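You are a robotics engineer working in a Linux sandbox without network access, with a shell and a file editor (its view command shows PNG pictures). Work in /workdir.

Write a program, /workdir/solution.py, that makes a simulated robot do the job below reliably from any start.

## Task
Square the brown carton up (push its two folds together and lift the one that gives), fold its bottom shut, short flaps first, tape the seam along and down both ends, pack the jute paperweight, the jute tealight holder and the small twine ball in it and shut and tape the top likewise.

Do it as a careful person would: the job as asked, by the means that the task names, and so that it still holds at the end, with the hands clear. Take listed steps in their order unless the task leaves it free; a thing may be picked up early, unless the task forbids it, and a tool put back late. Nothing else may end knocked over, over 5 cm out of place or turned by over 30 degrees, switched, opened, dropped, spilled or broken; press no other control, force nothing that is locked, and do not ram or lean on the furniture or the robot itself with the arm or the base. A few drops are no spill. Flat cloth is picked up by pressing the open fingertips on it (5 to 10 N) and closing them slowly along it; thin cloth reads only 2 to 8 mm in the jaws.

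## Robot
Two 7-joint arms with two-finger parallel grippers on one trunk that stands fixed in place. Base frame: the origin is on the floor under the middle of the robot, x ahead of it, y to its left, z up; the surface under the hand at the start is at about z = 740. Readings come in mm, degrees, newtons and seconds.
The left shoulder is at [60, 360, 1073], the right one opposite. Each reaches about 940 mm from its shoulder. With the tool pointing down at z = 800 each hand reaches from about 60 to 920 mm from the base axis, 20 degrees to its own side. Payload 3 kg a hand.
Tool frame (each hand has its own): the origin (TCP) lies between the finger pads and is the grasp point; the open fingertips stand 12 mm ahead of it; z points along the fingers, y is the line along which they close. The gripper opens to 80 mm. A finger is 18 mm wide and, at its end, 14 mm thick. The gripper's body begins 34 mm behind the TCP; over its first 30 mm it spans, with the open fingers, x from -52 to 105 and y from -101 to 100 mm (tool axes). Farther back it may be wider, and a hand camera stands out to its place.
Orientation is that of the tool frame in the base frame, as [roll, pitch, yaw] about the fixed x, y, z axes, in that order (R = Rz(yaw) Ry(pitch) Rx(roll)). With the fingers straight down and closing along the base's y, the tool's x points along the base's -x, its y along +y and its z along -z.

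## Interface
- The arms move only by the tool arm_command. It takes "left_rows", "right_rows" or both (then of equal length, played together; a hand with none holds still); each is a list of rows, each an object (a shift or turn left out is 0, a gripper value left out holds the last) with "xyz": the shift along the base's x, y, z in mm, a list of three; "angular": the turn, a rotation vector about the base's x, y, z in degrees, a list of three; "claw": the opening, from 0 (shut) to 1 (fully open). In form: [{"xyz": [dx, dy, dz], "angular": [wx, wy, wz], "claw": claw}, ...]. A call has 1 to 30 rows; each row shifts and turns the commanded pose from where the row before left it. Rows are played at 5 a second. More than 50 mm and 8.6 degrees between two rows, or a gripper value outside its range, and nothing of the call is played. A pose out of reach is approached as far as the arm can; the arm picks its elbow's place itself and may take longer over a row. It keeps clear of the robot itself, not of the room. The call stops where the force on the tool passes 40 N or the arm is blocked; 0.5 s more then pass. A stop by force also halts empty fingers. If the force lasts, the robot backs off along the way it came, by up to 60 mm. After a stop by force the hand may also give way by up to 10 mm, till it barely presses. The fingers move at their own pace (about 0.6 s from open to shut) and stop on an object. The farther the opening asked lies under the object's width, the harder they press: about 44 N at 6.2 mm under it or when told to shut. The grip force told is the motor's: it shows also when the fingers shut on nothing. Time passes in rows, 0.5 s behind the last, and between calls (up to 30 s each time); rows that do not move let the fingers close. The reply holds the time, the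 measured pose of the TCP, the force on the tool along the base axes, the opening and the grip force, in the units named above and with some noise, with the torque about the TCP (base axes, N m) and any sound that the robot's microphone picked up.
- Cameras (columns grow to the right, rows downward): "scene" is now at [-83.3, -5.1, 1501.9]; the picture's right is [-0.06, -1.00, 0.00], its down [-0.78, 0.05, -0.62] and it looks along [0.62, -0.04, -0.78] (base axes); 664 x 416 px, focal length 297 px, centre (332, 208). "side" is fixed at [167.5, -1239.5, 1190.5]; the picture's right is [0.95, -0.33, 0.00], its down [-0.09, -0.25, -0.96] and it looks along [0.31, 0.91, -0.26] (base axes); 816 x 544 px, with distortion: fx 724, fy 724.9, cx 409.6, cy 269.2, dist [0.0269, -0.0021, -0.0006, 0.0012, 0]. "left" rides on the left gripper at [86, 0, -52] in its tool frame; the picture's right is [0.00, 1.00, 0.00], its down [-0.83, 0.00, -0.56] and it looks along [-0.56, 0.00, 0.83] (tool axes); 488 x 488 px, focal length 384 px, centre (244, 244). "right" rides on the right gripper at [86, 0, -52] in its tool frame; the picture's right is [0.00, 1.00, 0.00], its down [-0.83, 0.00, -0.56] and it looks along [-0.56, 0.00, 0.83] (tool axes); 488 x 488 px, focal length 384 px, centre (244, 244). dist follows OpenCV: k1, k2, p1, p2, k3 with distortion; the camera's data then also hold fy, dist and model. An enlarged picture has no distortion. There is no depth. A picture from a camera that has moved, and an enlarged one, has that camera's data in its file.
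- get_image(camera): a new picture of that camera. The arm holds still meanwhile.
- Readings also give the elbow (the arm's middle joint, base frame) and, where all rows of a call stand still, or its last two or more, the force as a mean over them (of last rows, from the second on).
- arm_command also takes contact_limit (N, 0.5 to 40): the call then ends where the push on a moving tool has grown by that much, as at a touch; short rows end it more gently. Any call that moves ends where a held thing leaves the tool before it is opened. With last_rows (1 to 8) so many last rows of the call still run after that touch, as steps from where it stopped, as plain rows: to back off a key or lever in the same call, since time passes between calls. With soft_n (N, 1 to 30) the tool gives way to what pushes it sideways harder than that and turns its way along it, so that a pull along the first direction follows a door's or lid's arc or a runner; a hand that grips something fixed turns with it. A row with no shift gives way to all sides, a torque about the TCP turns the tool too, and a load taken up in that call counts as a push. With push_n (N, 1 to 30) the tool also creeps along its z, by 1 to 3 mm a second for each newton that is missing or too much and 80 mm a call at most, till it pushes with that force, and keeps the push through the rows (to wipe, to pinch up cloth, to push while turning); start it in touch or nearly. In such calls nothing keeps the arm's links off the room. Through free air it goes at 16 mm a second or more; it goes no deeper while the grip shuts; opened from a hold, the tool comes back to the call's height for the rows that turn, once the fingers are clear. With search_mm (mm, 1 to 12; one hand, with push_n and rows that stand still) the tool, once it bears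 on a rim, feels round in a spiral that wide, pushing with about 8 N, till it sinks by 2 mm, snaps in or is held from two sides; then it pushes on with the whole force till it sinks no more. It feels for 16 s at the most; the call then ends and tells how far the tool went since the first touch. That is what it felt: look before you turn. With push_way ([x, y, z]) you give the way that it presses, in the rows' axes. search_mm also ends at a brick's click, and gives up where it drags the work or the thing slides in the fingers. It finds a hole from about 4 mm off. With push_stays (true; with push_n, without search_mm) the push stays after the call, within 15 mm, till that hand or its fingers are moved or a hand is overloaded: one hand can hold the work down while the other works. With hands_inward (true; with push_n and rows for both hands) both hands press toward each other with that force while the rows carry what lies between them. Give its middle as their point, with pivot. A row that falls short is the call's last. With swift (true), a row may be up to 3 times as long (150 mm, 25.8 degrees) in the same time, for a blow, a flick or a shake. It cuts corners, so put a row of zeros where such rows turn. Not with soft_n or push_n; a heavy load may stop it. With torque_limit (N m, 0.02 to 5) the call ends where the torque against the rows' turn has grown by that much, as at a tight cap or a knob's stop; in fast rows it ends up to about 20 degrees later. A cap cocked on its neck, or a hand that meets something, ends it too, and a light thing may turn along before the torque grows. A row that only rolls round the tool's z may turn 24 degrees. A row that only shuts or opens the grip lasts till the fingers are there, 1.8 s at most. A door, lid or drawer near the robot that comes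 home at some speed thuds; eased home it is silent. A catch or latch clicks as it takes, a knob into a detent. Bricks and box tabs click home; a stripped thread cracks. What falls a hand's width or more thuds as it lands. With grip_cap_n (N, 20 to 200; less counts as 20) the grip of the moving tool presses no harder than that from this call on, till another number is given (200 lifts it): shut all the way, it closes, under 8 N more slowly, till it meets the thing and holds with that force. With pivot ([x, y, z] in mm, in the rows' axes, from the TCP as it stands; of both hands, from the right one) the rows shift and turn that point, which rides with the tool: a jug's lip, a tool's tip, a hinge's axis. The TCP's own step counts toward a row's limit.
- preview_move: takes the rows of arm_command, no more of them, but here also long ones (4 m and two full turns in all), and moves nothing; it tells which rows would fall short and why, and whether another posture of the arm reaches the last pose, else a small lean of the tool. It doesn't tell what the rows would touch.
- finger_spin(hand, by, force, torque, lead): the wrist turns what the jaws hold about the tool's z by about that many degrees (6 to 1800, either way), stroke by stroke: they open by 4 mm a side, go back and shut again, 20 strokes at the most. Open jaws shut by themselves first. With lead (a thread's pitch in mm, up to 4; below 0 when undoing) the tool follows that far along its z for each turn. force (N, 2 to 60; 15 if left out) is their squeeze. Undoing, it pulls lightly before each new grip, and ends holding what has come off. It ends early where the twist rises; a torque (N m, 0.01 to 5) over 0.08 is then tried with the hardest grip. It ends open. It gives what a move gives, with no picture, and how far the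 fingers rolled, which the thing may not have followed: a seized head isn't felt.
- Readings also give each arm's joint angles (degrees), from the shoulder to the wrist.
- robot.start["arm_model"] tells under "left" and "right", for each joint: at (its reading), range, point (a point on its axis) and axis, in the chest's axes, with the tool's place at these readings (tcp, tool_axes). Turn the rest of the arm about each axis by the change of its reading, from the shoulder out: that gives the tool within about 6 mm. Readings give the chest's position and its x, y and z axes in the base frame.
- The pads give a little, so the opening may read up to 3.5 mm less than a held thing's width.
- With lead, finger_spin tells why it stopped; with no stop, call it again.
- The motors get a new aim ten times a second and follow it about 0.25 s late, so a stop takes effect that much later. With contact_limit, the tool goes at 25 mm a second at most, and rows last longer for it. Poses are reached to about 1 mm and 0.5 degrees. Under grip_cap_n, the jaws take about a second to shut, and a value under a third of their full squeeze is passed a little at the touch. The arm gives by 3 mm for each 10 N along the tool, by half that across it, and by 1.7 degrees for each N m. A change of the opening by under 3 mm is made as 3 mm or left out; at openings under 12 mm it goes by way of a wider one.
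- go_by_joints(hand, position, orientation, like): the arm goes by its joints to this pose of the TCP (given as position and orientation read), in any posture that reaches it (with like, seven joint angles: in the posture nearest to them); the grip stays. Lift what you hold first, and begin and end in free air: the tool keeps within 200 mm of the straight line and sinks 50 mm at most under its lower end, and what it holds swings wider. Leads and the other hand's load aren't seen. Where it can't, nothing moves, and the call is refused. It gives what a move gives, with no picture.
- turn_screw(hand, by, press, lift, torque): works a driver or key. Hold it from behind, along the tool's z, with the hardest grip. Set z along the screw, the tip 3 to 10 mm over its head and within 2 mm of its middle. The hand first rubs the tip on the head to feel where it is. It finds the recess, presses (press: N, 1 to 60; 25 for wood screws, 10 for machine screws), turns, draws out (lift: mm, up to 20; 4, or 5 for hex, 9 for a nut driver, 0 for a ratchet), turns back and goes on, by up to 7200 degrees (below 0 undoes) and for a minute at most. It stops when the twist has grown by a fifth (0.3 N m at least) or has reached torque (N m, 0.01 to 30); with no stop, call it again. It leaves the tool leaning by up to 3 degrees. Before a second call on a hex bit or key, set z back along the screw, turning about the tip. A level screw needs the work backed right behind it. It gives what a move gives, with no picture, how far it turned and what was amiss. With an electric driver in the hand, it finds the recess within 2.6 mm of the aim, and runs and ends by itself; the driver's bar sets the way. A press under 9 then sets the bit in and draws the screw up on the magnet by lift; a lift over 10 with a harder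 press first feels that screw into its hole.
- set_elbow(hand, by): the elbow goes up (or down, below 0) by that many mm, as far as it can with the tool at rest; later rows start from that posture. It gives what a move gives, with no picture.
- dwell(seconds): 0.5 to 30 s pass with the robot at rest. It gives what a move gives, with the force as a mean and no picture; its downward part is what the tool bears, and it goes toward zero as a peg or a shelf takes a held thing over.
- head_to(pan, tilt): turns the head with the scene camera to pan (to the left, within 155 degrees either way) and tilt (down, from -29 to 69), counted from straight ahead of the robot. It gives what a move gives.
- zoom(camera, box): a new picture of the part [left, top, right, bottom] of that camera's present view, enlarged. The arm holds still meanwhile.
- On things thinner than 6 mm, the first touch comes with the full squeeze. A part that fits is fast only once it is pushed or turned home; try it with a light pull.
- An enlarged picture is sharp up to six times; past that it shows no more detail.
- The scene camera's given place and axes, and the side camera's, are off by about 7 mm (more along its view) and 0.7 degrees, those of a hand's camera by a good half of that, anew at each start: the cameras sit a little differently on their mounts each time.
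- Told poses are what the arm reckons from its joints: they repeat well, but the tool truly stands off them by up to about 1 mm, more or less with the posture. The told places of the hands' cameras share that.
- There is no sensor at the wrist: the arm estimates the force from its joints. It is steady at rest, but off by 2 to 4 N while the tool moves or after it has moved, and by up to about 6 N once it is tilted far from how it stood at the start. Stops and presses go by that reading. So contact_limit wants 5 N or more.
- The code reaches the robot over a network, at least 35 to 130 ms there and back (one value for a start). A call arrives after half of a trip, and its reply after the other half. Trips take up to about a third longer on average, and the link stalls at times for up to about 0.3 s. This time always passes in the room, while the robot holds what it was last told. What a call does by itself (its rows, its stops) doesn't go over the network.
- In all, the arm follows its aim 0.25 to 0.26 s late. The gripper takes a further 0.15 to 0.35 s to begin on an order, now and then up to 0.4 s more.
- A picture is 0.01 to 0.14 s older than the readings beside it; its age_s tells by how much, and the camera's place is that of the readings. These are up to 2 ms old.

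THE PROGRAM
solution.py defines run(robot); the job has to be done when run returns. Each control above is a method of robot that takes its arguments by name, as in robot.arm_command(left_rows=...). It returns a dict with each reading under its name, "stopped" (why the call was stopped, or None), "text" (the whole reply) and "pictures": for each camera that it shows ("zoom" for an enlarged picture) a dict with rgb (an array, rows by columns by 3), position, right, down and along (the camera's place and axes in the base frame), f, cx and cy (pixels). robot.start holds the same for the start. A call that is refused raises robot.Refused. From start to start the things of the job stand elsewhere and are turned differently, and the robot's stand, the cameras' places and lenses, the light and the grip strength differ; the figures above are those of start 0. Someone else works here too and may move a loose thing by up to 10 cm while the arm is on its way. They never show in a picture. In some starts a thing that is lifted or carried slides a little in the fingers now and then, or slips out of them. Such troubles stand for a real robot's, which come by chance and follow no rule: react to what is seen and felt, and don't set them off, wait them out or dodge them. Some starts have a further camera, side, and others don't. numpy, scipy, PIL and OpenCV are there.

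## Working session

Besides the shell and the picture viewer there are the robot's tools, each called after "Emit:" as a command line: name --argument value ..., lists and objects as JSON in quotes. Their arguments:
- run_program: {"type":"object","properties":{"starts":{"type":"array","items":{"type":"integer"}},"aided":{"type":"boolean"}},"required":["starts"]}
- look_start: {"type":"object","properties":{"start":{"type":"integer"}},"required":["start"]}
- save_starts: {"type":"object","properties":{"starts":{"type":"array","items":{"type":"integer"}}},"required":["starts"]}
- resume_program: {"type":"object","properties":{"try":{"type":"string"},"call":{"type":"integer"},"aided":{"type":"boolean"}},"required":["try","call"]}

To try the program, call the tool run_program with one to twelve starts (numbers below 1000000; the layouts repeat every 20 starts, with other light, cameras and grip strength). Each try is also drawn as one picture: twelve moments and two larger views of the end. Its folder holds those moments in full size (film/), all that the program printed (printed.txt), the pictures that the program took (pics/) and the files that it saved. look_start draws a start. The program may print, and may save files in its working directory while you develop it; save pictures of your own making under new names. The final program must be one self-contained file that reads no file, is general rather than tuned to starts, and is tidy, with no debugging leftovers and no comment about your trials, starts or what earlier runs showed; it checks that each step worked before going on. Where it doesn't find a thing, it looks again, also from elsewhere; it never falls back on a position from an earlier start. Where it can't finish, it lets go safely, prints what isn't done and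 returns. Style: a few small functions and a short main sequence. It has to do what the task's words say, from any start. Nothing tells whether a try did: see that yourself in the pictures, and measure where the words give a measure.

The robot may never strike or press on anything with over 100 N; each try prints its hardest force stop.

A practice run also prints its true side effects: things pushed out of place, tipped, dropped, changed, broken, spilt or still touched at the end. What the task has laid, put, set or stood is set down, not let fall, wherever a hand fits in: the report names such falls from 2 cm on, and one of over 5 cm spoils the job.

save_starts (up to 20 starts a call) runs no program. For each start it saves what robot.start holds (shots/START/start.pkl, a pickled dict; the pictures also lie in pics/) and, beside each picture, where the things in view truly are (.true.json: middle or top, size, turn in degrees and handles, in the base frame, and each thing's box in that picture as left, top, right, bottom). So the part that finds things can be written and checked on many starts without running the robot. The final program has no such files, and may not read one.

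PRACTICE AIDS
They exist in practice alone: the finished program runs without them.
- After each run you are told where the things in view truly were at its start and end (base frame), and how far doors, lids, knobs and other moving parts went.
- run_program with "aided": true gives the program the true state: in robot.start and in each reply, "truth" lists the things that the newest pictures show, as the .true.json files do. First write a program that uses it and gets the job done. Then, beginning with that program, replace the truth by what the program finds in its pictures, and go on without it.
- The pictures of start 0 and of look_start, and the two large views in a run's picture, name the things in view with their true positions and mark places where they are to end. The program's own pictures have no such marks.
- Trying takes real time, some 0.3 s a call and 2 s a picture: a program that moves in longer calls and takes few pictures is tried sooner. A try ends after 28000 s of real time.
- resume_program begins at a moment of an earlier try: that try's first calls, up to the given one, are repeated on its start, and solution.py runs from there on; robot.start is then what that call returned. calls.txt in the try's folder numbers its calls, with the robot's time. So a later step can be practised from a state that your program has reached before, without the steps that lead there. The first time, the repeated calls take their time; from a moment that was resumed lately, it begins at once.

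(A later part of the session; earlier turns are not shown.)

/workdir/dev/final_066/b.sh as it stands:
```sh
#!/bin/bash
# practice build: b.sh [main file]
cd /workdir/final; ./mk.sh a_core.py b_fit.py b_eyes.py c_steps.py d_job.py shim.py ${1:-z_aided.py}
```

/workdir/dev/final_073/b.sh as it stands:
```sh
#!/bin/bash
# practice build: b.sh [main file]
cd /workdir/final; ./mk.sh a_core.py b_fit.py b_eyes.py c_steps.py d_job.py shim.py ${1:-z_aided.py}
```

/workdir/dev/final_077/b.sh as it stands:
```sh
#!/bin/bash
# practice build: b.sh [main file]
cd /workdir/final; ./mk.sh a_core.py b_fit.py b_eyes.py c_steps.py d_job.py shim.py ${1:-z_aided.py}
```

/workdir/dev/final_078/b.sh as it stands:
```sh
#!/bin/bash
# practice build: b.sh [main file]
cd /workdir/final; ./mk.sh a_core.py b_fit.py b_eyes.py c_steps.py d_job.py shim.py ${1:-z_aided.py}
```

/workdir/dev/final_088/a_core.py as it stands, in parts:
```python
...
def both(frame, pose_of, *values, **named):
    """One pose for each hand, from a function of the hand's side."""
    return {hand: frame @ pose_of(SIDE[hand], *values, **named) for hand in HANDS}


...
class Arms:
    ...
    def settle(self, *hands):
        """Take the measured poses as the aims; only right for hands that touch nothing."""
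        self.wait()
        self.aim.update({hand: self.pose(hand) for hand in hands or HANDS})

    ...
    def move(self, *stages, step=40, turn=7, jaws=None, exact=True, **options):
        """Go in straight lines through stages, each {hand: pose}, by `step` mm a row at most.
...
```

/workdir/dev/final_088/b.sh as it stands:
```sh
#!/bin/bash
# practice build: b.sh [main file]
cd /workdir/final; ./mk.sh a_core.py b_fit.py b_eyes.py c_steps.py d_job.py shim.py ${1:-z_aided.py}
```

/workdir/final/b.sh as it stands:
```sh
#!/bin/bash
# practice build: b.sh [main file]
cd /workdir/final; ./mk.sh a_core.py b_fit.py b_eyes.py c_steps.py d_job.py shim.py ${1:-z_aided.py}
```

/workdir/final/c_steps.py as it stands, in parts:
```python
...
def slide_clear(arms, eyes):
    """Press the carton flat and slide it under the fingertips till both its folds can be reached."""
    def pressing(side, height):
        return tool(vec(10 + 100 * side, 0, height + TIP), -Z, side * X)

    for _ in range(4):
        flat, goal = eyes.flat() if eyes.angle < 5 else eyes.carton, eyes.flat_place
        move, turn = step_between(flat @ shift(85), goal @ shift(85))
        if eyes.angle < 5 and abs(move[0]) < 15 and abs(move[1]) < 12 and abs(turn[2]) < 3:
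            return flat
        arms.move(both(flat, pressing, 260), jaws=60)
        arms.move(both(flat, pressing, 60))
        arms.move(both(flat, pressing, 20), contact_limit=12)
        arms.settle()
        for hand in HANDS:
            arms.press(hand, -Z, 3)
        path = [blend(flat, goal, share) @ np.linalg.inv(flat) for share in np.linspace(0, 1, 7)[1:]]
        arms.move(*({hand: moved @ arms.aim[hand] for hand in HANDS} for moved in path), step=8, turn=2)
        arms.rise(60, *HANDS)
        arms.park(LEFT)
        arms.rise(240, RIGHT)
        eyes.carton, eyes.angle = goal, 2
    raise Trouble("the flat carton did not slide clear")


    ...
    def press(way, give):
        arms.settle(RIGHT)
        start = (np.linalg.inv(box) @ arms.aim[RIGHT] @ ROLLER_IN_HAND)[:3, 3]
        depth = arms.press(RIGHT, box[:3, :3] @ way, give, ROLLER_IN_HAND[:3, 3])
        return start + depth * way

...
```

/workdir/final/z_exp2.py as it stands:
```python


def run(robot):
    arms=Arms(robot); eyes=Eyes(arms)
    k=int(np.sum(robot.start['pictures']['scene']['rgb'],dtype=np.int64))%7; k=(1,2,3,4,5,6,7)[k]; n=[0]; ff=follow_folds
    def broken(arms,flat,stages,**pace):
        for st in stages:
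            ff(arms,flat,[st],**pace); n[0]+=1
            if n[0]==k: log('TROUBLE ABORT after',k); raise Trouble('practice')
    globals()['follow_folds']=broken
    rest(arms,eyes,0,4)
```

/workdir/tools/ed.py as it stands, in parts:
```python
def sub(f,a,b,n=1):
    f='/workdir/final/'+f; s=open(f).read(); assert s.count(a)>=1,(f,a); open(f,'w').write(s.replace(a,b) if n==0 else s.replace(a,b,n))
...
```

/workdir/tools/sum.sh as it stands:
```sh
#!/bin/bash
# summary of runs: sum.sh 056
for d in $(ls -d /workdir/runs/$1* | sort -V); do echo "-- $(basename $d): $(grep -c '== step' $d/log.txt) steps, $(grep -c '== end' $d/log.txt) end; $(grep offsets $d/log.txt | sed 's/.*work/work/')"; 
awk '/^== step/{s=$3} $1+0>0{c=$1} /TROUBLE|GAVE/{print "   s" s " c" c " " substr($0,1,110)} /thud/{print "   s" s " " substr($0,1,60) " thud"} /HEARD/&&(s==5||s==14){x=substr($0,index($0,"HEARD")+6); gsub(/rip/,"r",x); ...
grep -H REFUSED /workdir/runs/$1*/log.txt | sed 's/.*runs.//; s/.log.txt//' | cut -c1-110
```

Emit:
run_program --starts '[100,113,116,122,103,108]' --aided true

```text
start 100: the program ran to its end; ended at 494 s after 278 calls; force stops 0; side effects: none; picture: runs/092_start100/film.png
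truly, at the start (base frame, mm): jute paperweight middle [496.0, 182.0, 765.0], turned 20.0 degrees; brown carton inside top [503.0, -156.0, 828.0], turned -83.0 degrees; jute tealight holder middle [530.0, 88.0, 769.0], turned 20.0 degrees; small twine ball middle [462.0, 276.0, 770.0], turned 20.0 degrees; project board middle [496.0, 182.0, 744.0], turned 20.0 degrees; brown carton back bottom flap middle [474.0, -331.0, 752.0], turned to 0.0 degrees (shut 90.0, open 0.0); brown carton back wall middle [567.0, -319.0, 752.0], turned to 178.0 degrees (shut 90.0, open 0.0); brown carton front bottom flap middle [454.0, -162.0, 742.0], turned to 0.0 degrees (shut 90.0, open 0.0); brown carton left bottom flap middle [454.0, -127.0, 749.0], turned to 0.0 degrees (shut 90.0, open 0.0); brown carton left wall middle [543.0, -116.0, 749.0], turned to 2.0 degrees (shut 90.0, open 0.0); brown carton right bottom flap middle [482.0, -365.0, 745.0], turned to -0.0 degrees (shut 90.0, open 0.0); brown carton right wall middle [572.0, -355.0, 745.0], turned to 2.0 degrees (shut 90.0, open 0.0); brown carton back top flap middle [661.0, -308.0, 752.0], turned to 0.0 degrees (shut 90.0, open 0.0); brown carton front top flap middle [640.0, -140.0, 742.0], turned to 0.0 degrees (shut 90.0, open 0.0); brown carton left top flap middle [632.0, -105.0, 749.0], turned to 0.0 degrees (shut 90.0, open 0.0); brown carton right top flap middle [661.0, -344.0, 745.0], turned to -0.0 degrees (shut 90.0, open 0.0)
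truly, at the end (base frame, mm): brown carton middle [298.0, -170.0, 876.0], turned -90.0 degrees; jute paperweight middle [496.0, 182.0, 765.0], turned 20.0 degrees; brown carton inside top [384.0, -170.0, 921.0], turned -90.0 degrees; jute tealight holder middle [530.0, 88.0, 769.0], turned 20.0 degrees; small twine ball middle [462.0, 276.0, 770.0], turned 20.0 degrees; brown carton front bottom flap middle [298.0, -170.0, 970.0], turned to 0.6 degrees (shut 90.0, open 0.0); brown carton back bottom flap middle [471.0, -170.0, 970.0], turned to 0.3 degrees (shut 90.0, open 0.0); brown carton left bottom flap middle [385.0, -48.0, 966.0], turned to -0.2 degrees (shut 90.0, open 0.0); brown carton right bottom flap middle [384.0, -292.0, 966.0], turned to -0.3 degrees (shut 90.0, open 0.0); red tape gun middle [483.0, -572.0, 769.0], turned 0.0 degrees; brown carton right wall middle [384.0, -292.0, 876.0], turned to 90.0 degrees (shut 90.0, open 0.0); brown carton back wall middle [471.0, -170.0, 876.0], turned to 90.0 degrees (shut 90.0, open 0.0); brown carton left wall middle [385.0, -48.0, 876.0], turned to 90.0 degrees (shut 90.0, open 0.0); brown carton right top flap middle [384.0, -292.0, 787.0], turned to 0.0 degrees (shut 90.0, open 0.0)
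truly, parts that move: brown carton back bottom flap turns from 90 (shut) to 0 (open) degrees: 0 at the start, 0 to 0.3 on the way, 0.3 at the end; brown carton back wall turns from 90 (shut) to 0 (open) degrees: 178 at the start, 49.2 to 178 on the way, 90 at the end; brown carton front bottom flap turns from 90 (shut) to 0 (open) degrees: 0 at the start, 0 to 0.8 on the way, 0.6 at the end; brown carton left bottom flap turns from 90 (shut) to 0 (open) degrees: 0 at the start, -2.7 to 0.3 on the way, -0.2 at the end; brown carton left wall turns from 90 (shut) to 0 (open) degrees: 2 at the start, 2 to 130.8 on the way, 90 at the end; brown carton right bottom flap turns from 90 (shut) to 0 (open) degrees: -0 at the start, -0.3 to 0.4 on the way, -0.3 at the end; brown carton right wall turns from 90 (shut) to 0 (open) degrees: 2 at the start, 2 to 130.8 on the way, 90 at the end; brown carton back top flap turns from 90 (shut) to 0 (open) degrees: 0 at the start, 0 to 0.5 on the way, 0.5 at the end
Trouble: practice.

start 113: the program ran to its end; ended at 396 s after 229 calls; force stops 1, the hardest at 40 N; side effects: none; picture: runs/092_start113/film.png
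truly, at the start (base frame, mm): jute paperweight middle [645.0, 162.0, 765.0], turned 138.0 degrees; brown carton inside top [478.0, -185.0, 828.0], turned -85.0 degrees; jute tealight holder middle [712.0, 236.0, 769.0], turned 138.0 degrees; small twine ball middle [577.0, 87.0, 770.0], turned 138.0 degrees; brown carton back wall middle [537.0, -351.0, 752.0], turned to 178.0 degrees (shut 90.0, open 0.0); brown carton back bottom flap middle [444.0, -359.0, 752.0], turned to 0.0 degrees (shut 90.0, open 0.0); brown carton right wall middle [540.0, -386.0, 745.0], turned to 2.0 degrees (shut 90.0, open 0.0); project board middle [645.0, 162.0, 744.0], turned 138.0 degrees; brown carton right bottom flap middle [451.0, -393.0, 745.0], turned to -0.0 degrees (shut 90.0, open 0.0); brown carton back top flap middle [631.0, -342.0, 752.0], turned to 0.0 degrees (shut 90.0, open 0.0); brown carton right top flap middle [630.0, -378.0, 745.0], turned to -0.0 degrees (shut 90.0, open 0.0); brown carton front bottom flap middle [429.0, -189.0, 742.0], turned to 0.0 degrees (shut 90.0, open 0.0); brown carton left wall middle [520.0, -146.0, 749.0], turned to 2.0 degrees (shut 90.0, open 0.0); brown carton left bottom flap middle [430.0, -154.0, 749.0], turned to 0.0 degrees (shut 90.0, open 0.0); brown carton front top flap middle [616.0, -173.0, 742.0], turned to 0.0 degrees (shut 90.0, open 0.0); brown carton left top flap middle [609.0, -139.0, 749.0], turned to 0.0 degrees (shut 90.0, open 0.0)
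truly, at the end (base frame, mm): brown carton middle [366.0, -200.0, 872.0], turned -90.0 degrees; jute paperweight middle [645.0, 162.0, 765.0], turned 138.0 degrees; brown carton inside top [451.0, -200.0, 919.0], turned -90.0 degrees; jute tealight holder middle [712.0, 236.0, 769.0], turned 138.0 degrees; small twine ball middle [577.0, 87.0, 770.0], turned 138.0 degrees; brown carton front bottom flap middle [364.0, -200.0, 966.0], turned to 0.2 degrees (shut 90.0, open 0.0); brown carton right bottom flap middle [451.0, -322.0, 964.0], turned to 0.2 degrees (shut 90.0, open 0.0); brown carton left bottom flap middle [450.0, -79.0, 964.0], turned to 0.6 degrees (shut 90.0, open 0.0); brown carton back bottom flap middle [537.0, -201.0, 970.0], turned to 0.3 degrees (shut 90.0, open 0.0); brown carton right wall middle [453.0, -323.0, 874.0], turned to 89.2 degrees (shut 90.0, open 0.0); brown carton left wall middle [452.0, -79.0, 874.0], turned to 89.2 degrees (shut 90.0, open 0.0); brown carton back wall middle [539.0, -201.0, 876.0], turned to 90.8 degrees (shut 90.0, open 0.0); red tape gun middle [601.0, -627.0, 769.0], turned -13.0 degrees; brown carton right top flap middle [455.0, -323.0, 785.0], turned to -0.1 degrees (shut 90.0, open 0.0)
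truly, parts that move: brown carton back wall turns from 90 (shut) to 0 (open) degrees: 178 at the start, 49.2 to 178 on the way, 90.8 at the end; brown carton back bottom flap turns from 90 (shut) to 0 (open) degrees: 0 at the start, 0 to 0.3 on the way, 0.3 at the end; brown carton right wall turns from 90 (shut) to 0 (open) degrees: 2 at the start, 2 to 130.8 on the way, 89.2 at the end; brown carton right bottom flap turns from 90 (shut) to 0 (open) degrees: -0 at the start, -0.2 to 0.2 on the way, 0.2 at the end; brown carton back top flap turns from 90 (shut) to 0 (open) degrees: 0 at the start, 0 to 0.8 on the way, 0.8 at the end; brown carton right top flap turns from 90 (shut) to 0 (open) degrees: -0 at the start, -0.1 to -0 on the way, -0.1 at the end; brown carton front bottom flap turns from 90 (shut) to 0 (open) degrees: 0 at the start, 0 to 0.7 on the way, 0.2 at the end; brown carton left wall turns from 90 (shut) to 0 (open) degrees: 2 at the start, 2 to 130.8 on the way, 89.2 at the end
Trouble: practice.

start 116: the program ran to its end; ended at 463 s after 272 calls; force stops 1, the hardest at 40 N; side effects: none; picture: runs/092_start116/film.png
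truly, at the start (base frame, mm): jute paperweight middle [619.0, 150.0, 765.0], turned 123.0 degrees; brown carton inside top [363.0, -162.0, 828.0], turned -78.0 degrees; jute tealight holder middle [703.0, 204.0, 769.0], turned 123.0 degrees; small twine ball middle [535.0, 96.0, 770.0], turned 123.0 degrees; project board middle [619.0, 150.0, 744.0], turned 123.0 degrees; brown carton back top flap middle [533.0, -301.0, 752.0], turned to 0.0 degrees (shut 90.0, open 0.0); brown carton right top flap middle [537.0, -336.0, 745.0], turned to -0.0 degrees (shut 90.0, open 0.0); brown carton back wall middle [442.0, -320.0, 752.0], turned to 178.0 degrees (shut 90.0, open 0.0); brown carton front top flap middle [499.0, -134.0, 742.0], turned to 0.0 degrees (shut 90.0, open 0.0); carton leaflet middle [784.0, -266.0, 873.0], turned -105.0 degrees; brown carton left top flap middle [488.0, -101.0, 749.0], turned to 0.0 degrees (shut 90.0, open 0.0); brown carton right wall middle [449.0, -354.0, 745.0], turned to 2.0 degrees (shut 90.0, open 0.0); brown carton left wall middle [400.0, -119.0, 749.0], turned to 2.0 degrees (shut 90.0, open 0.0); brown carton back bottom flap middle [350.0, -339.0, 752.0], turned to 0.0 degrees (shut 90.0, open 0.0); brown carton right bottom flap middle [361.0, -372.0, 745.0], turned to -0.0 degrees (shut 90.0, open 0.0); brown carton front bottom flap middle [315.0, -172.0, 742.0], turned to 0.0 degrees (shut 90.0, open 0.0)
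truly, at the end (base frame, mm): brown carton middle [297.0, -170.0, 876.0], turned -90.0 degrees; jute paperweight middle [619.0, 150.0, 765.0], turned 123.0 degrees; brown carton inside top [384.0, -170.0, 921.0], turned -90.0 degrees; jute tealight holder middle [703.0, 204.0, 769.0], turned 123.0 degrees; small twine ball middle [535.0, 96.0, 770.0], turned 123.0 degrees; brown carton front bottom flap middle [298.0, -170.0, 970.0], turned to 0.8 degrees (shut 90.0, open 0.0); brown carton back bottom flap middle [471.0, -169.0, 970.0], turned to 0.2 degrees (shut 90.0, open 0.0); brown carton right bottom flap middle [383.0, -291.0, 966.0], turned to 0.0 degrees (shut 90.0, open 0.0); brown carton left bottom flap middle [385.0, -48.0, 966.0], turned to 0.5 degrees (shut 90.0, open 0.0); red tape gun middle [454.0, -588.0, 769.0], turned -7.0 degrees; brown carton right wall middle [383.0, -291.0, 876.0], turned to 90.5 degrees (shut 90.0, open 0.0); brown carton back wall middle [471.0, -169.0, 876.0], turned to 89.5 degrees (shut 90.0, open 0.0); brown carton left wall middle [385.0, -47.0, 876.0], turned to 90.5 degrees (shut 90.0, open 0.0); brown carton right top flap middle [383.0, -291.0, 787.0], turned to 0.2 degrees (shut 90.0, open 0.0)
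truly, parts that move: brown carton back top flap turns from 90 (shut) to 0 (open) degrees: 0 at the start, 0 to 0.4 on the way, 0.4 at the end; brown carton right top flap turns from 90 (shut) to 0 (open) degrees: -0 at the start, -0.1 to 0.3 on the way, 0.2 at the end; brown carton back wall turns from 90 (shut) to 0 (open) degrees: 178 at the start, 50 to 178 on the way, 89.5 at the end; brown carton front top flap turns from 90 (shut) to 0 (open) degrees: 0 at the start, 0 to 1 on the way, 1 at the end; brown carton left top flap turns from 90 (shut) to 0 (open) degrees: 0 at the start, 0 to 0 on the way, -0 at the end; brown carton right wall turns from 90 (shut) to 0 (open) degrees: 2 at the start, 2 to 130 on the way, 90.5 at the end; brown carton left wall turns from 90 (shut) to 0 (open) degrees: 2 at the start, 2 to 130 on the way, 90.5 at the end; brown carton back bottom flap turns from 90 (shut) to 0 (open) degrees: 0 at the start, 0 to 0.2 on the way, 0.2 at the end
Trouble: practice.

start 122: the program ran to its end; ended at 443 s after 251 calls; force stops 0; side effects: none; picture: runs/092_start122/film.png
truly, at the start (base frame, mm): brown carton middle [409.0, -45.0, 742.0], turned -104.0 degrees; jute paperweight middle [472.0, 290.0, 765.0], turned -45.0 degrees; brown carton inside top [366.0, -34.0, 828.0], turned -104.0 degrees; jute tealight holder middle [401.0, 219.0, 769.0], turned -45.0 degrees; small twine ball middle [542.0, 361.0, 770.0], turned -45.0 degrees; carton leaflet middle [683.0, -96.0, 873.0], turned -89.0 degrees; brown carton left top flap middle [505.0, -33.0, 749.0], turned to 0.0 degrees (shut 90.0, open 0.0); brown carton front top flap middle [500.0, -68.0, 742.0], turned to 0.0 degrees (shut 90.0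, open 0.0); project board middle [472.0, 290.0, 744.0], turned -45.0 degrees; brown carton left wall middle [418.0, -11.0, 749.0], turned to 2.0 degrees (shut 90.0, open 0.0); brown carton back top flap middle [459.0, -233.0, 752.0], turned to 0.0 degrees (shut 90.0, open 0.0); brown carton back wall middle [368.0, -210.0, 752.0], turned to 178.0 degrees (shut 90.0, open 0.0); brown carton left bottom flap middle [331.0, 11.0, 749.0], turned to 0.0 degrees (shut 90.0, open 0.0); brown carton front bottom flap middle [318.0, -22.0, 742.0], turned to 0.0 degrees (shut 90.0, open 0.0); brown carton back bottom flap middle [277.0, -187.0, 752.0], turned to 0.0 degrees (shut 90.0, open 0.0); red tape gun middle [478.0, -407.0, 769.0], turned -7.0 degrees
truly, at the end (base frame, mm): brown carton middle [297.0, -156.0, 876.0], turned -90.0 degrees; jute paperweight middle [472.0, 290.0, 765.0], turned -45.0 degrees; brown carton inside top [384.0, -156.0, 921.0], turned -90.0 degrees; jute tealight holder middle [401.0, 219.0, 769.0], turned -45.0 degrees; small twine ball middle [542.0, 361.0, 770.0], turned -45.0 degrees; brown carton front bottom flap middle [297.0, -156.0, 970.0], turned to 0.9 degrees (shut 90.0, open 0.0); brown carton back bottom flap middle [470.0, -156.0, 970.0], turned to 0.1 degrees (shut 90.0, open 0.0); brown carton left bottom flap middle [383.0, -34.0, 966.0], turned to -0.0 degrees (shut 90.0, open 0.0); brown carton right bottom flap middle [384.0, -278.0, 966.0], turned to -0.6 degrees (shut 90.0, open 0.0); brown carton back wall middle [470.0, -156.0, 876.0], turned to 90.1 degrees (shut 90.0, open 0.0); brown carton right wall middle [384.0, -278.0, 876.0], turned to 89.9 degrees (shut 90.0, open 0.0); brown carton left wall middle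 [383.0, -34.0, 876.0], turned to 89.9 degrees (shut 90.0, open 0.0); red tape gun middle [477.0, -410.0, 769.0], turned -7.0 degrees; brown carton right top flap middle [384.0, -278.0, 787.0], turned to 0.3 degrees (shut 90.0, open 0.0)
truly, parts that move: brown carton left top flap turns from 90 (shut) to 0 (open) degrees: 0 at the start, -0.7 to 0 on the way, -0.7 at the end; brown carton front top flap turns from 90 (shut) to 0 (open) degrees: 0 at the start, 0 to 1.3 on the way, 1 at the end; brown carton left wall turns from 90 (shut) to 0 (open) degrees: 2 at the start, 2 to 128.9 on the way, 89.9 at the end; brown carton back top flap turns from 90 (shut) to 0 (open) degrees: 0 at the start, -8.9 to 0 on the way, 0 at the end; brown carton back wall turns from 90 (shut) to 0 (open) degrees: 178 at the start, 51.1 to 178 on the way, 90.1 at the end; brown carton left bottom flap turns from 90 (shut) to 0 (open) degrees: 0 at the start, -3.4 to 0.2 on the way, -0 at the end; brown carton front bottom flap turns from 90 (shut) to 0 (open) degrees: 0 at the start, 0 to 3.1 on the way, 0.9 at the end; brown carton back bottom flap turns from 90 (shut) to 0 (open) degrees: 0 at the start, 0 to 0.2 on the way, 0.1 at the end
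Trouble: practice.

start 103: the program ran to its end; ended at 313 s after 185 calls; force stops 0; side effects: none; picture: runs/092_start103/film.png
truly, at the start (base frame, mm): jute paperweight middle [505.0, 95.0, 765.0], turned -153.0 degrees; brown carton inside top [425.0, -240.0, 828.0], turned -90.0 degrees; jute tealight holder middle [459.0, 184.0, 769.0], turned -153.0 degrees; small twine ball middle [551.0, 6.0, 770.0], turned -153.0 degrees; brown carton back wall middle [470.0, -410.0, 752.0], turned to 178.0 degrees (shut 90.0, open 0.0); brown carton back bottom flap middle [376.0, -410.0, 752.0], turned to 0.0 degrees (shut 90.0, open 0.0); brown carton right wall middle [470.0, -445.0, 745.0], turned to 2.0 degrees (shut 90.0, open 0.0); brown carton right bottom flap middle [380.0, -445.0, 745.0], turned to -0.0 degrees (shut 90.0, open 0.0); brown carton back top flap middle [564.0, -410.0, 752.0], turned to 0.0 degrees (shut 90.0, open 0.0); brown carton right top flap middle [560.0, -445.0, 745.0], turned to -0.0 degrees (shut 90.0, open 0.0); brown carton front bottom flap middle [376.0, -240.0, 742.0], turned to 0.0 degrees (shut 90.0, open 0.0); project board middle [505.0, 95.0, 744.0], turned -153.0 degrees; brown carton left wall middle [470.0, -205.0, 749.0], turned to 2.0 degrees (shut 90.0, open 0.0); brown carton left bottom flap middle [380.0, -205.0, 749.0], turned to 0.0 degrees (shut 90.0, open 0.0); brown carton front top flap middle [564.0, -240.0, 742.0], turned to 0.0 degrees (shut 90.0, open 0.0); brown carton left top flap middle [560.0, -205.0, 749.0], turned to 0.0 degrees (shut 90.0, open 0.0)
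truly, at the end (base frame, mm): brown carton middle [412.0, -300.0, 742.0], turned -80.0 degrees; jute paperweight middle [505.0, 95.0, 765.0], turned -153.0 degrees; brown carton inside top [369.0, -308.0, 828.0], turned -80.0 degrees; jute tealight holder middle [459.0, 184.0, 769.0], turned -153.0 degrees; small twine ball middle [551.0, 6.0, 770.0], turned -153.0 degrees; brown carton back bottom flap middle [350.0, -480.0, 785.0], turned to 0.0 degrees (shut 90.0, open 0.0); brown carton right bottom flap middle [361.0, -516.0, 761.0], turned to 0.2 degrees (shut 90.0, open 0.0); brown carton back wall middle [442.0, -463.0, 785.0], turned to 166.7 degrees (shut 90.0, open 0.0); brown carton right wall middle [449.0, -500.0, 761.0], turned to 13.3 degrees (shut 90.0, open 0.0); red tape gun middle [500.0, -630.0, 769.0], turned 0.0 degrees; brown carton back top flap middle [535.0, -446.0, 785.0], turned to -1.1 degrees (shut 90.0, open 0.0); brown carton right top flap middle [538.0, -483.0, 762.0], turned to 1.2 degrees (shut 90.0, open 0.0); lining kit tray middle [610.0, 608.0, 758.0], turned -90.0 degrees; brown carton front bottom flap middle [320.0, -317.0, 742.0], turned to 0.7 degrees (shut 90.0, open 0.0)
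truly, parts that move: brown carton back wall turns from 90 (shut) to 0 (open) degrees: 178 at the start, 69 to 178 on the way, 166.7 at the end; brown carton back bottom flap turns from 90 (shut) to 0 (open) degrees: 0 at the start, 0 to 0 on the way, 0 at the end; brown carton right wall turns from 90 (shut) to 0 (open) degrees: 2 at the start, 2 to 111 on the way, 13.3 at the end; brown carton right bottom flap turns from 90 (shut) to 0 (open) degrees: -0 at the start, -0 to 0.5 on the way, 0.2 at the end; brown carton back top flap turns from 90 (shut) to 0 (open) degrees: 0 at the start, -1.3 to 0 on the way, -1.1 at the end; brown carton right top flap turns from 90 (shut) to 0 (open) degrees: -0 at the start, -0 to 2.3 on the way, 1.2 at the end; brown carton front bottom flap turns from 90 (shut) to 0 (open) degrees: 0 at the start, 0 to 0.7 on the way, 0.7 at the end; brown carton left wall turns from 90 (shut) to 0 (open) degrees: 2 at the start, 2 to 111 on the way, 13.3 at the end
Trouble: practice.
Trouble: the left hand fell short.
Trouble: the left hand fell short.
Trouble: the left hand fell short.
Trouble: the left hand fell short.
GAVE UP 1

start 108: the program ran to its end; ended at 433 s after 252 calls; force stops 0; side effects: none; picture: runs/092_start108/film.png
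truly, at the start (base frame, mm): brown carton middle [660.0, -217.0, 742.0], turned -61.0 degrees; jute paperweight middle [751.0, 112.0, 765.0], turned 35.0 degrees; brown carton inside top [621.0, -238.0, 828.0], turned -61.0 degrees; jute tealight holder middle [809.0, 31.0, 769.0], turned 35.0 degrees; small twine ball middle [693.0, 194.0, 770.0], turned 35.0 degrees; project board middle [751.0, 112.0, 744.0], turned 35.0 degrees; brown carton left bottom flap middle [564.0, -229.0, 749.0], turned to 0.0 degrees (shut 90.0, open 0.0); brown carton front bottom flap middle [578.0, -262.0, 742.0], turned to 0.0 degrees (shut 90.0, open 0.0); brown carton left wall middle [643.0, -186.0, 749.0], turned to 2.0 degrees (shut 90.0, open 0.0); brown carton left top flap middle [722.0, -143.0, 749.0], turned to 0.0 degrees (shut 90.0, open 0.0); brown carton back bottom flap middle [660.0, -411.0, 752.0], turned to 0.0 degrees (shut 90.0, open 0.0); brown carton right bottom flap middle [680.0, -440.0, 745.0], turned to -0.0 degrees (shut 90.0, open 0.0); brown carton front top flap middle [743.0, -171.0, 742.0], turned to 0.0 degrees (shut 90.0, open 0.0); brown carton back wall middle [742.0, -366.0, 752.0], turned to 178.0 degrees (shut 90.0, open 0.0)
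truly, at the end (base frame, mm): brown carton middle [501.0, -150.0, 872.0], turned -90.0 degrees; jute paperweight middle [751.0, 112.0, 765.0], turned 35.0 degrees; brown carton inside top [587.0, -150.0, 919.0], turned -90.0 degrees; jute tealight holder middle [809.0, 31.0, 769.0], turned 35.0 degrees; small twine ball middle [693.0, 194.0, 770.0], turned 35.0 degrees; brown carton front bottom flap middle [499.0, -150.0, 966.0], turned to -0.0 degrees (shut 90.0, open 0.0); brown carton right bottom flap middle [585.0, -271.0, 964.0], turned to 0.6 degrees (shut 90.0, open 0.0); brown carton left bottom flap middle [586.0, -28.0, 964.0], turned to 0.4 degrees (shut 90.0, open 0.0); brown carton back bottom flap middle [672.0, -149.0, 970.0], turned to 0.4 degrees (shut 90.0, open 0.0); brown carton right wall middle [588.0, -271.0, 874.0], turned to 90.5 degrees (shut 90.0, open 0.0); brown carton left wall middle [589.0, -28.0, 874.0], turned to 90.5 degrees (shut 90.0, open 0.0); brown carton back wall middle [675.0, -149.0, 876.0], turned to 89.5 degrees (shut 90.0, open 0.0); brown carton front top flap middle [504.0, -150.0, 778.0], turned to 0.7 degrees (shut 90.0, open 0.0)
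truly, parts that move: brown carton left bottom flap turns from 90 (shut) to 0 (open) degrees: 0 at the start, -3.8 to 0.7 on the way, 0.4 at the end; brown carton front bottom flap turns from 90 (shut) to 0 (open) degrees: 0 at the start, -0.1 to 0.1 on the way, -0 at the end; brown carton left wall turns from 90 (shut) to 0 (open) degrees: 2 at the start, 2 to 134.1 on the way, 90.5 at the end; brown carton left top flap turns from 90 (shut) to 0 (open) degrees: 0 at the start, 0 to 0.2 on the way, 0.2 at the end; brown carton back bottom flap turns from 90 (shut) to 0 (open) degrees: 0 at the start, 0 to 0.4 on the way, 0.4 at the end; brown carton right bottom flap turns from 90 (shut) to 0 (open) degrees: -0 at the start, -0.4 to 0.6 on the way, 0.6 at the end; brown carton front top flap turns from 90 (shut) to 0 (open) degrees: 0 at the start, 0 to 0.7 on the way, 0.7 at the end; brown carton back wall turns from 90 (shut) to 0 (open) degrees: 178 at the start, 45.9 to 178 on the way, 89.5 at the end
Trouble: practice.
```

```bash
cd /workdir; tools/sum.sh 092 | cut -c1-150; grep -B3 -A1 "TROUBLE the left hand fell short" runs/092_start103/log.txt | head -8 | cut -c1-200; tail -3 runs/092_start103/joints.txt; grep -n "fell\|short" runs/092_start103/calls.txt | head -3; cat tools/jl.py
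```

```text
-- 092_start100: 4 steps, 1 end; work [ 385. -170.] flat [ 455.  -237.2]
   s1 c113 TROUBLE ABORT after 4
   s1 c113 TROUBLE practice
   g
-- 092_start103: 2 steps, 0 end; work [ 385. -170.] flat [ 410.  -321.1]
   s1 c95 TROUBLE ABORT after 7
   s1 c95 TROUBLE practice
   s1 c116 TROUBLE the left hand fell short
   s1 c137 TROUBLE the left hand fell short
   s1 c155 TROUBLE the left hand fell short
   s1 c173 TROUBLE the left hand fell short
   s1 c185 GAVE UP 1
   g
-- 092_start108: 4 steps, 1 end; work [ 586.3 -150. ] flat [ 569.3 -291. ]
   s1 c111 TROUBLE ABORT after 1
   s1 c111 TROUBLE practice
   g
-- 092_start113: 4 steps, 1 end; work [ 452.2 -201.3] flat [ 457.2 -264.7]
   s1 c93 TROUBLE ABORT after 5
   s1 c93 TROUBLE practice
   s1 97 let_go:1121 arm R[478 -484 1081] F[-1 0 -2] w80.0 | rw=16 thud
   g
-- 092_start116: 4 steps, 1 end; work [ 385. -170.] flat [ 390.  -235.8]
   s1 c137 TROUBLE ABORT after 4
   s1 c137 TROUBLE practice
   g
-- 092_start122: 4 steps, 1 end; work [ 385.  -156.3] flat [ 375.  -116.1]
   s1 c93 TROUBLE ABORT after 4
   s1 c93 TROUBLE practice
   g
114 slide_clear:577 arm L[407 -258 1012] F[0 0 -1] w60.0 R[416 -457 1011] F[0 1 1] w60.0 | rw=44 C[411 -351 742] y-87 t0
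115 slide_clear:578 arm L[407 -258 821] F[0 0 -1] w60.0 R[416 -457 812] F[-2 -1 4] w59.8 | rw=13 C[401 -316 747] y-83 t2
116 slide_clear:579 arm L[407 -257 815] F[0 0 -1] w60.0 R[416 -457 799] F[0 0 4] w60.1 | C[400 -311 756] y-83 t6
TROUBLE the left hand fell short
117 let_go:1114 dwe L[407 -257 815] F[1 0 -1] w60.0 R[416 -457 799] F[-1 0 4] w59.8 | C[400 -311 756] y-83 t7
--
135 slide_clear:577 arm L[396 -220 1012] F[0 1 -1] w60.0 R[419 -419 1012] F[-1 0 1] w59.8 | rw=20 C[407 -313 742] y-83 t0
136 slide_clear:578 arm L[397 -220 812] F[0 1 -1] w60.0 R[419 -419 812] F[-1 1 3] w59.8 | rw=15 C[406 -311 746] y-82 t2
183 [10.0, 36.4, 65.1, 88.3, -33.3, 76.9, -2.6] [-13.3, -33.6, -23.8, 147.2, -14.4, 65.0, -27.4]
184 [-13.1, -33.8, -24.0, 147.2, -14.5, 65.1, -27.4] [-13.3, -33.6, -23.8, 147.2, -14.4, 65.0, -27.4]
185 [-13.3, -34.0, -24.0, 147.5, -14.4, 64.6, -27.0] [-13.3, -33.6, -23.8, 147.2, -14.4, 65.0, -27.4]
import sys,glob,re,numpy as np,collections
lim=np.array([(-164,164),(-99,99),(-164,164),(6,174),(-164,164),(-33,179),(-209,119)])
hits=collections.defaultdict(list)
for d in sorted(glob.glob('/workdir/runs/'+sys.argv[1]+'*')):
    where={}
    for l in open(d+'/log.txt'):
        p=l.split()
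        if p[0].isdigit() and len(p)>2: where[int(p[0])]=(p[1],p[2])
    for l in open(d+'/joints.txt'):
        n=int(l.split()[0]); J=[eval(x) for x in re.findall(r'\[.*?\]',l)]
        if where.get(n,('',''))[1] not in('arm','go_'): continue
        for h,j in zip('LR',J):
            j=np.array(j); m=np.minimum(j-lim[:,0],lim[:,1]-j)
            for k in np.nonzero(m<float(sys.argv[2]))[0]: hits[(where[n][0],h,k+1)].append((d.split('start')[1],j[k]))
            if abs(j[0])>95: hits[(where[n][0],h,'flip')].append((d.split('start')[1],j[0]))
for k,v in sorted(hits.items(),key=str):
    s=collections.OrderedDict()
    for a,b in v: s[a]=max(s.get(a,0),b,key=abs)
    print(*k,' '.join(f'{a}:{b:.0f}' for a,b in s.items()))
```

```bash
cd /workdir; cat > /tmp/e.py <<'EOF'
exec(open('/workdir/tools/ed.py').read())
sub('c_steps.py','''        arms.move(both(flat, pressing, 260), jaws=60)
        arms.move(both(flat, pressing, 60))
        arms.move(both(flat, pressing, 20), contact_limit=12)
        arms.settle()
        for hand in HANDS:
            arms.press(hand, -Z, 3)
''','''        arms.move(both(flat, pressing, 260), both(flat, pressing, 60), jaws=60, exact=False)
        arms.move(both(flat, pressing, 20), contact_limit=12, exact=False)
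        arms.settle()
        for hand in HANDS:
            arms.press(hand, -Z, 3, reach=70)
''')
EOF
python3 /tmp/e.py; final/b.sh z_exp2.py; sed -n '/^def slide_clear/,/^def crack/p' final/c_steps.py
```

```text
def slide_clear(arms, eyes):
    """Press the carton flat and slide it under the fingertips till both its folds can be reached."""
    def pressing(side, height):
        return tool(vec(10 + 100 * side, 0, height + TIP), -Z, side * X)

    for _ in range(4):
        flat, goal = eyes.flat() if eyes.angle < 5 else eyes.carton, eyes.flat_place
        move, turn = step_between(flat @ shift(85), goal @ shift(85))
        if eyes.angle < 5 and abs(move[0]) < 15 and abs(move[1]) < 12 and abs(turn[2]) < 3:
            return flat
        arms.move(both(flat, pressing, 260), both(flat, pressing, 60), jaws=60, exact=False)
        arms.move(both(flat, pressing, 20), contact_limit=12, exact=False)
        arms.settle()
        for hand in HANDS:
            arms.press(hand, -Z, 3, reach=70)
        path = [blend(flat, goal, share) @ np.linalg.inv(flat) for share in np.linspace(0, 1, 7)[1:]]
        arms.move(*({hand: moved @ arms.aim[hand] for hand in HANDS} for moved in path), step=8, turn=2)
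        arms.rise(60, *HANDS)
        arms.park(LEFT)
        arms.rise(240, RIGHT)
        eyes.carton, eyes.angle = goal, 2
    raise Trouble("the flat carton did not slide clear")


def crack_open(arms, flat):
```

Emit:
run_program --starts '[103]' --aided true

```text
start 103: the program ran to its end; ended at 438 s after 254 calls; force stops 0; side effects: none; picture: runs/093_start103/film.png
truly, at the start (base frame, mm): jute paperweight middle [505.0, 95.0, 765.0], turned -153.0 degrees; brown carton inside top [425.0, -240.0, 828.0], turned -90.0 degrees; jute tealight holder middle [459.0, 184.0, 769.0], turned -153.0 degrees; small twine ball middle [551.0, 6.0, 770.0], turned -153.0 degrees; brown carton back wall middle [470.0, -410.0, 752.0], turned to 178.0 degrees (shut 90.0, open 0.0); brown carton back bottom flap middle [376.0, -410.0, 752.0], turned to 0.0 degrees (shut 90.0, open 0.0); brown carton right wall middle [470.0, -445.0, 745.0], turned to 2.0 degrees (shut 90.0, open 0.0); brown carton right bottom flap middle [380.0, -445.0, 745.0], turned to -0.0 degrees (shut 90.0, open 0.0); brown carton back top flap middle [564.0, -410.0, 752.0], turned to 0.0 degrees (shut 90.0, open 0.0); brown carton right top flap middle [560.0, -445.0, 745.0], turned to -0.0 degrees (shut 90.0, open 0.0); brown carton front bottom flap middle [376.0, -240.0, 742.0], turned to 0.0 degrees (shut 90.0, open 0.0); project board middle [505.0, 95.0, 744.0], turned -153.0 degrees; brown carton left wall middle [470.0, -205.0, 749.0], turned to 2.0 degrees (shut 90.0, open 0.0); brown carton left bottom flap middle [380.0, -205.0, 749.0], turned to 0.0 degrees (shut 90.0, open 0.0); brown carton front top flap middle [564.0, -240.0, 742.0], turned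 to 0.0 degrees (shut 90.0, open 0.0); brown carton left top flap middle [560.0, -205.0, 749.0], turned to 0.0 degrees (shut 90.0, open 0.0)
truly, at the end (base frame, mm): brown carton middle [299.0, -170.0, 876.0], turned -90.0 degrees; jute paperweight middle [505.0, 95.0, 765.0], turned -153.0 degrees; brown carton inside top [385.0, -170.0, 921.0], turned -90.0 degrees; jute tealight holder middle [459.0, 184.0, 769.0], turned -153.0 degrees; small twine ball middle [551.0, 6.0, 770.0], turned -153.0 degrees; brown carton front bottom flap middle [299.0, -170.0, 970.0], turned to 0.9 degrees (shut 90.0, open 0.0); brown carton back bottom flap middle [472.0, -169.0, 970.0], turned to 0.0 degrees (shut 90.0, open 0.0); brown carton right bottom flap middle [386.0, -291.0, 966.0], turned to 0.8 degrees (shut 90.0, open 0.0); brown carton left bottom flap middle [385.0, -48.0, 966.0], turned to 0.7 degrees (shut 90.0, open 0.0); red tape gun middle [500.0, -633.0, 769.0], turned 0.0 degrees; brown carton right wall middle [386.0, -292.0, 876.0], turned to 90.1 degrees (shut 90.0, open 0.0); brown carton back wall middle [472.0, -169.0, 876.0], turned to 89.9 degrees (shut 90.0, open 0.0); brown carton left wall middle [385.0, -48.0, 876.0], turned to 90.1 degrees (shut 90.0, open 0.0); brown carton right top flap middle [386.0, -291.0, 787.0], turned to 0.3 degrees (shut 90.0, open 0.0)
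truly, parts that move: brown carton back wall turns from 90 (shut) to 0 (open) degrees: 178 at the start, 50.4 to 178 on the way, 89.9 at the end; brown carton back bottom flap turns from 90 (shut) to 0 (open) degrees: 0 at the start, 0 to 0 on the way, 0 at the end; brown carton right wall turns from 90 (shut) to 0 (open) degrees: 2 at the start, 2 to 129.6 on the way, 90.1 at the end; brown carton right bottom flap turns from 90 (shut) to 0 (open) degrees: -0 at the start, -0 to 0.8 on the way, 0.8 at the end; brown carton back top flap turns from 90 (shut) to 0 (open) degrees: 0 at the start, -8.1 to 0 on the way, -0.4 at the end; brown carton right top flap turns from 90 (shut) to 0 (open) degrees: -0 at the start, -0 to 8.1 on the way, 0.3 at the end; brown carton front bottom flap turns from 90 (shut) to 0 (open) degrees: 0 at the start, 0 to 2.3 on the way, 0.9 at the end; brown carton left wall turns from 90 (shut) to 0 (open) degrees: 2 at the start, 2 to 129.6 on the way, 90.1 at the end
Trouble: practice.
```

```bash
cd /workdir; mkdir -p dev/final_093; cp final/*.py dev/final_093/; final/b.sh; tail -5 solution.py
```

```text
def run(robot):
    arms = Arms(robot); eyes = Eyes(arms)
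    rest(arms, eyes)
```

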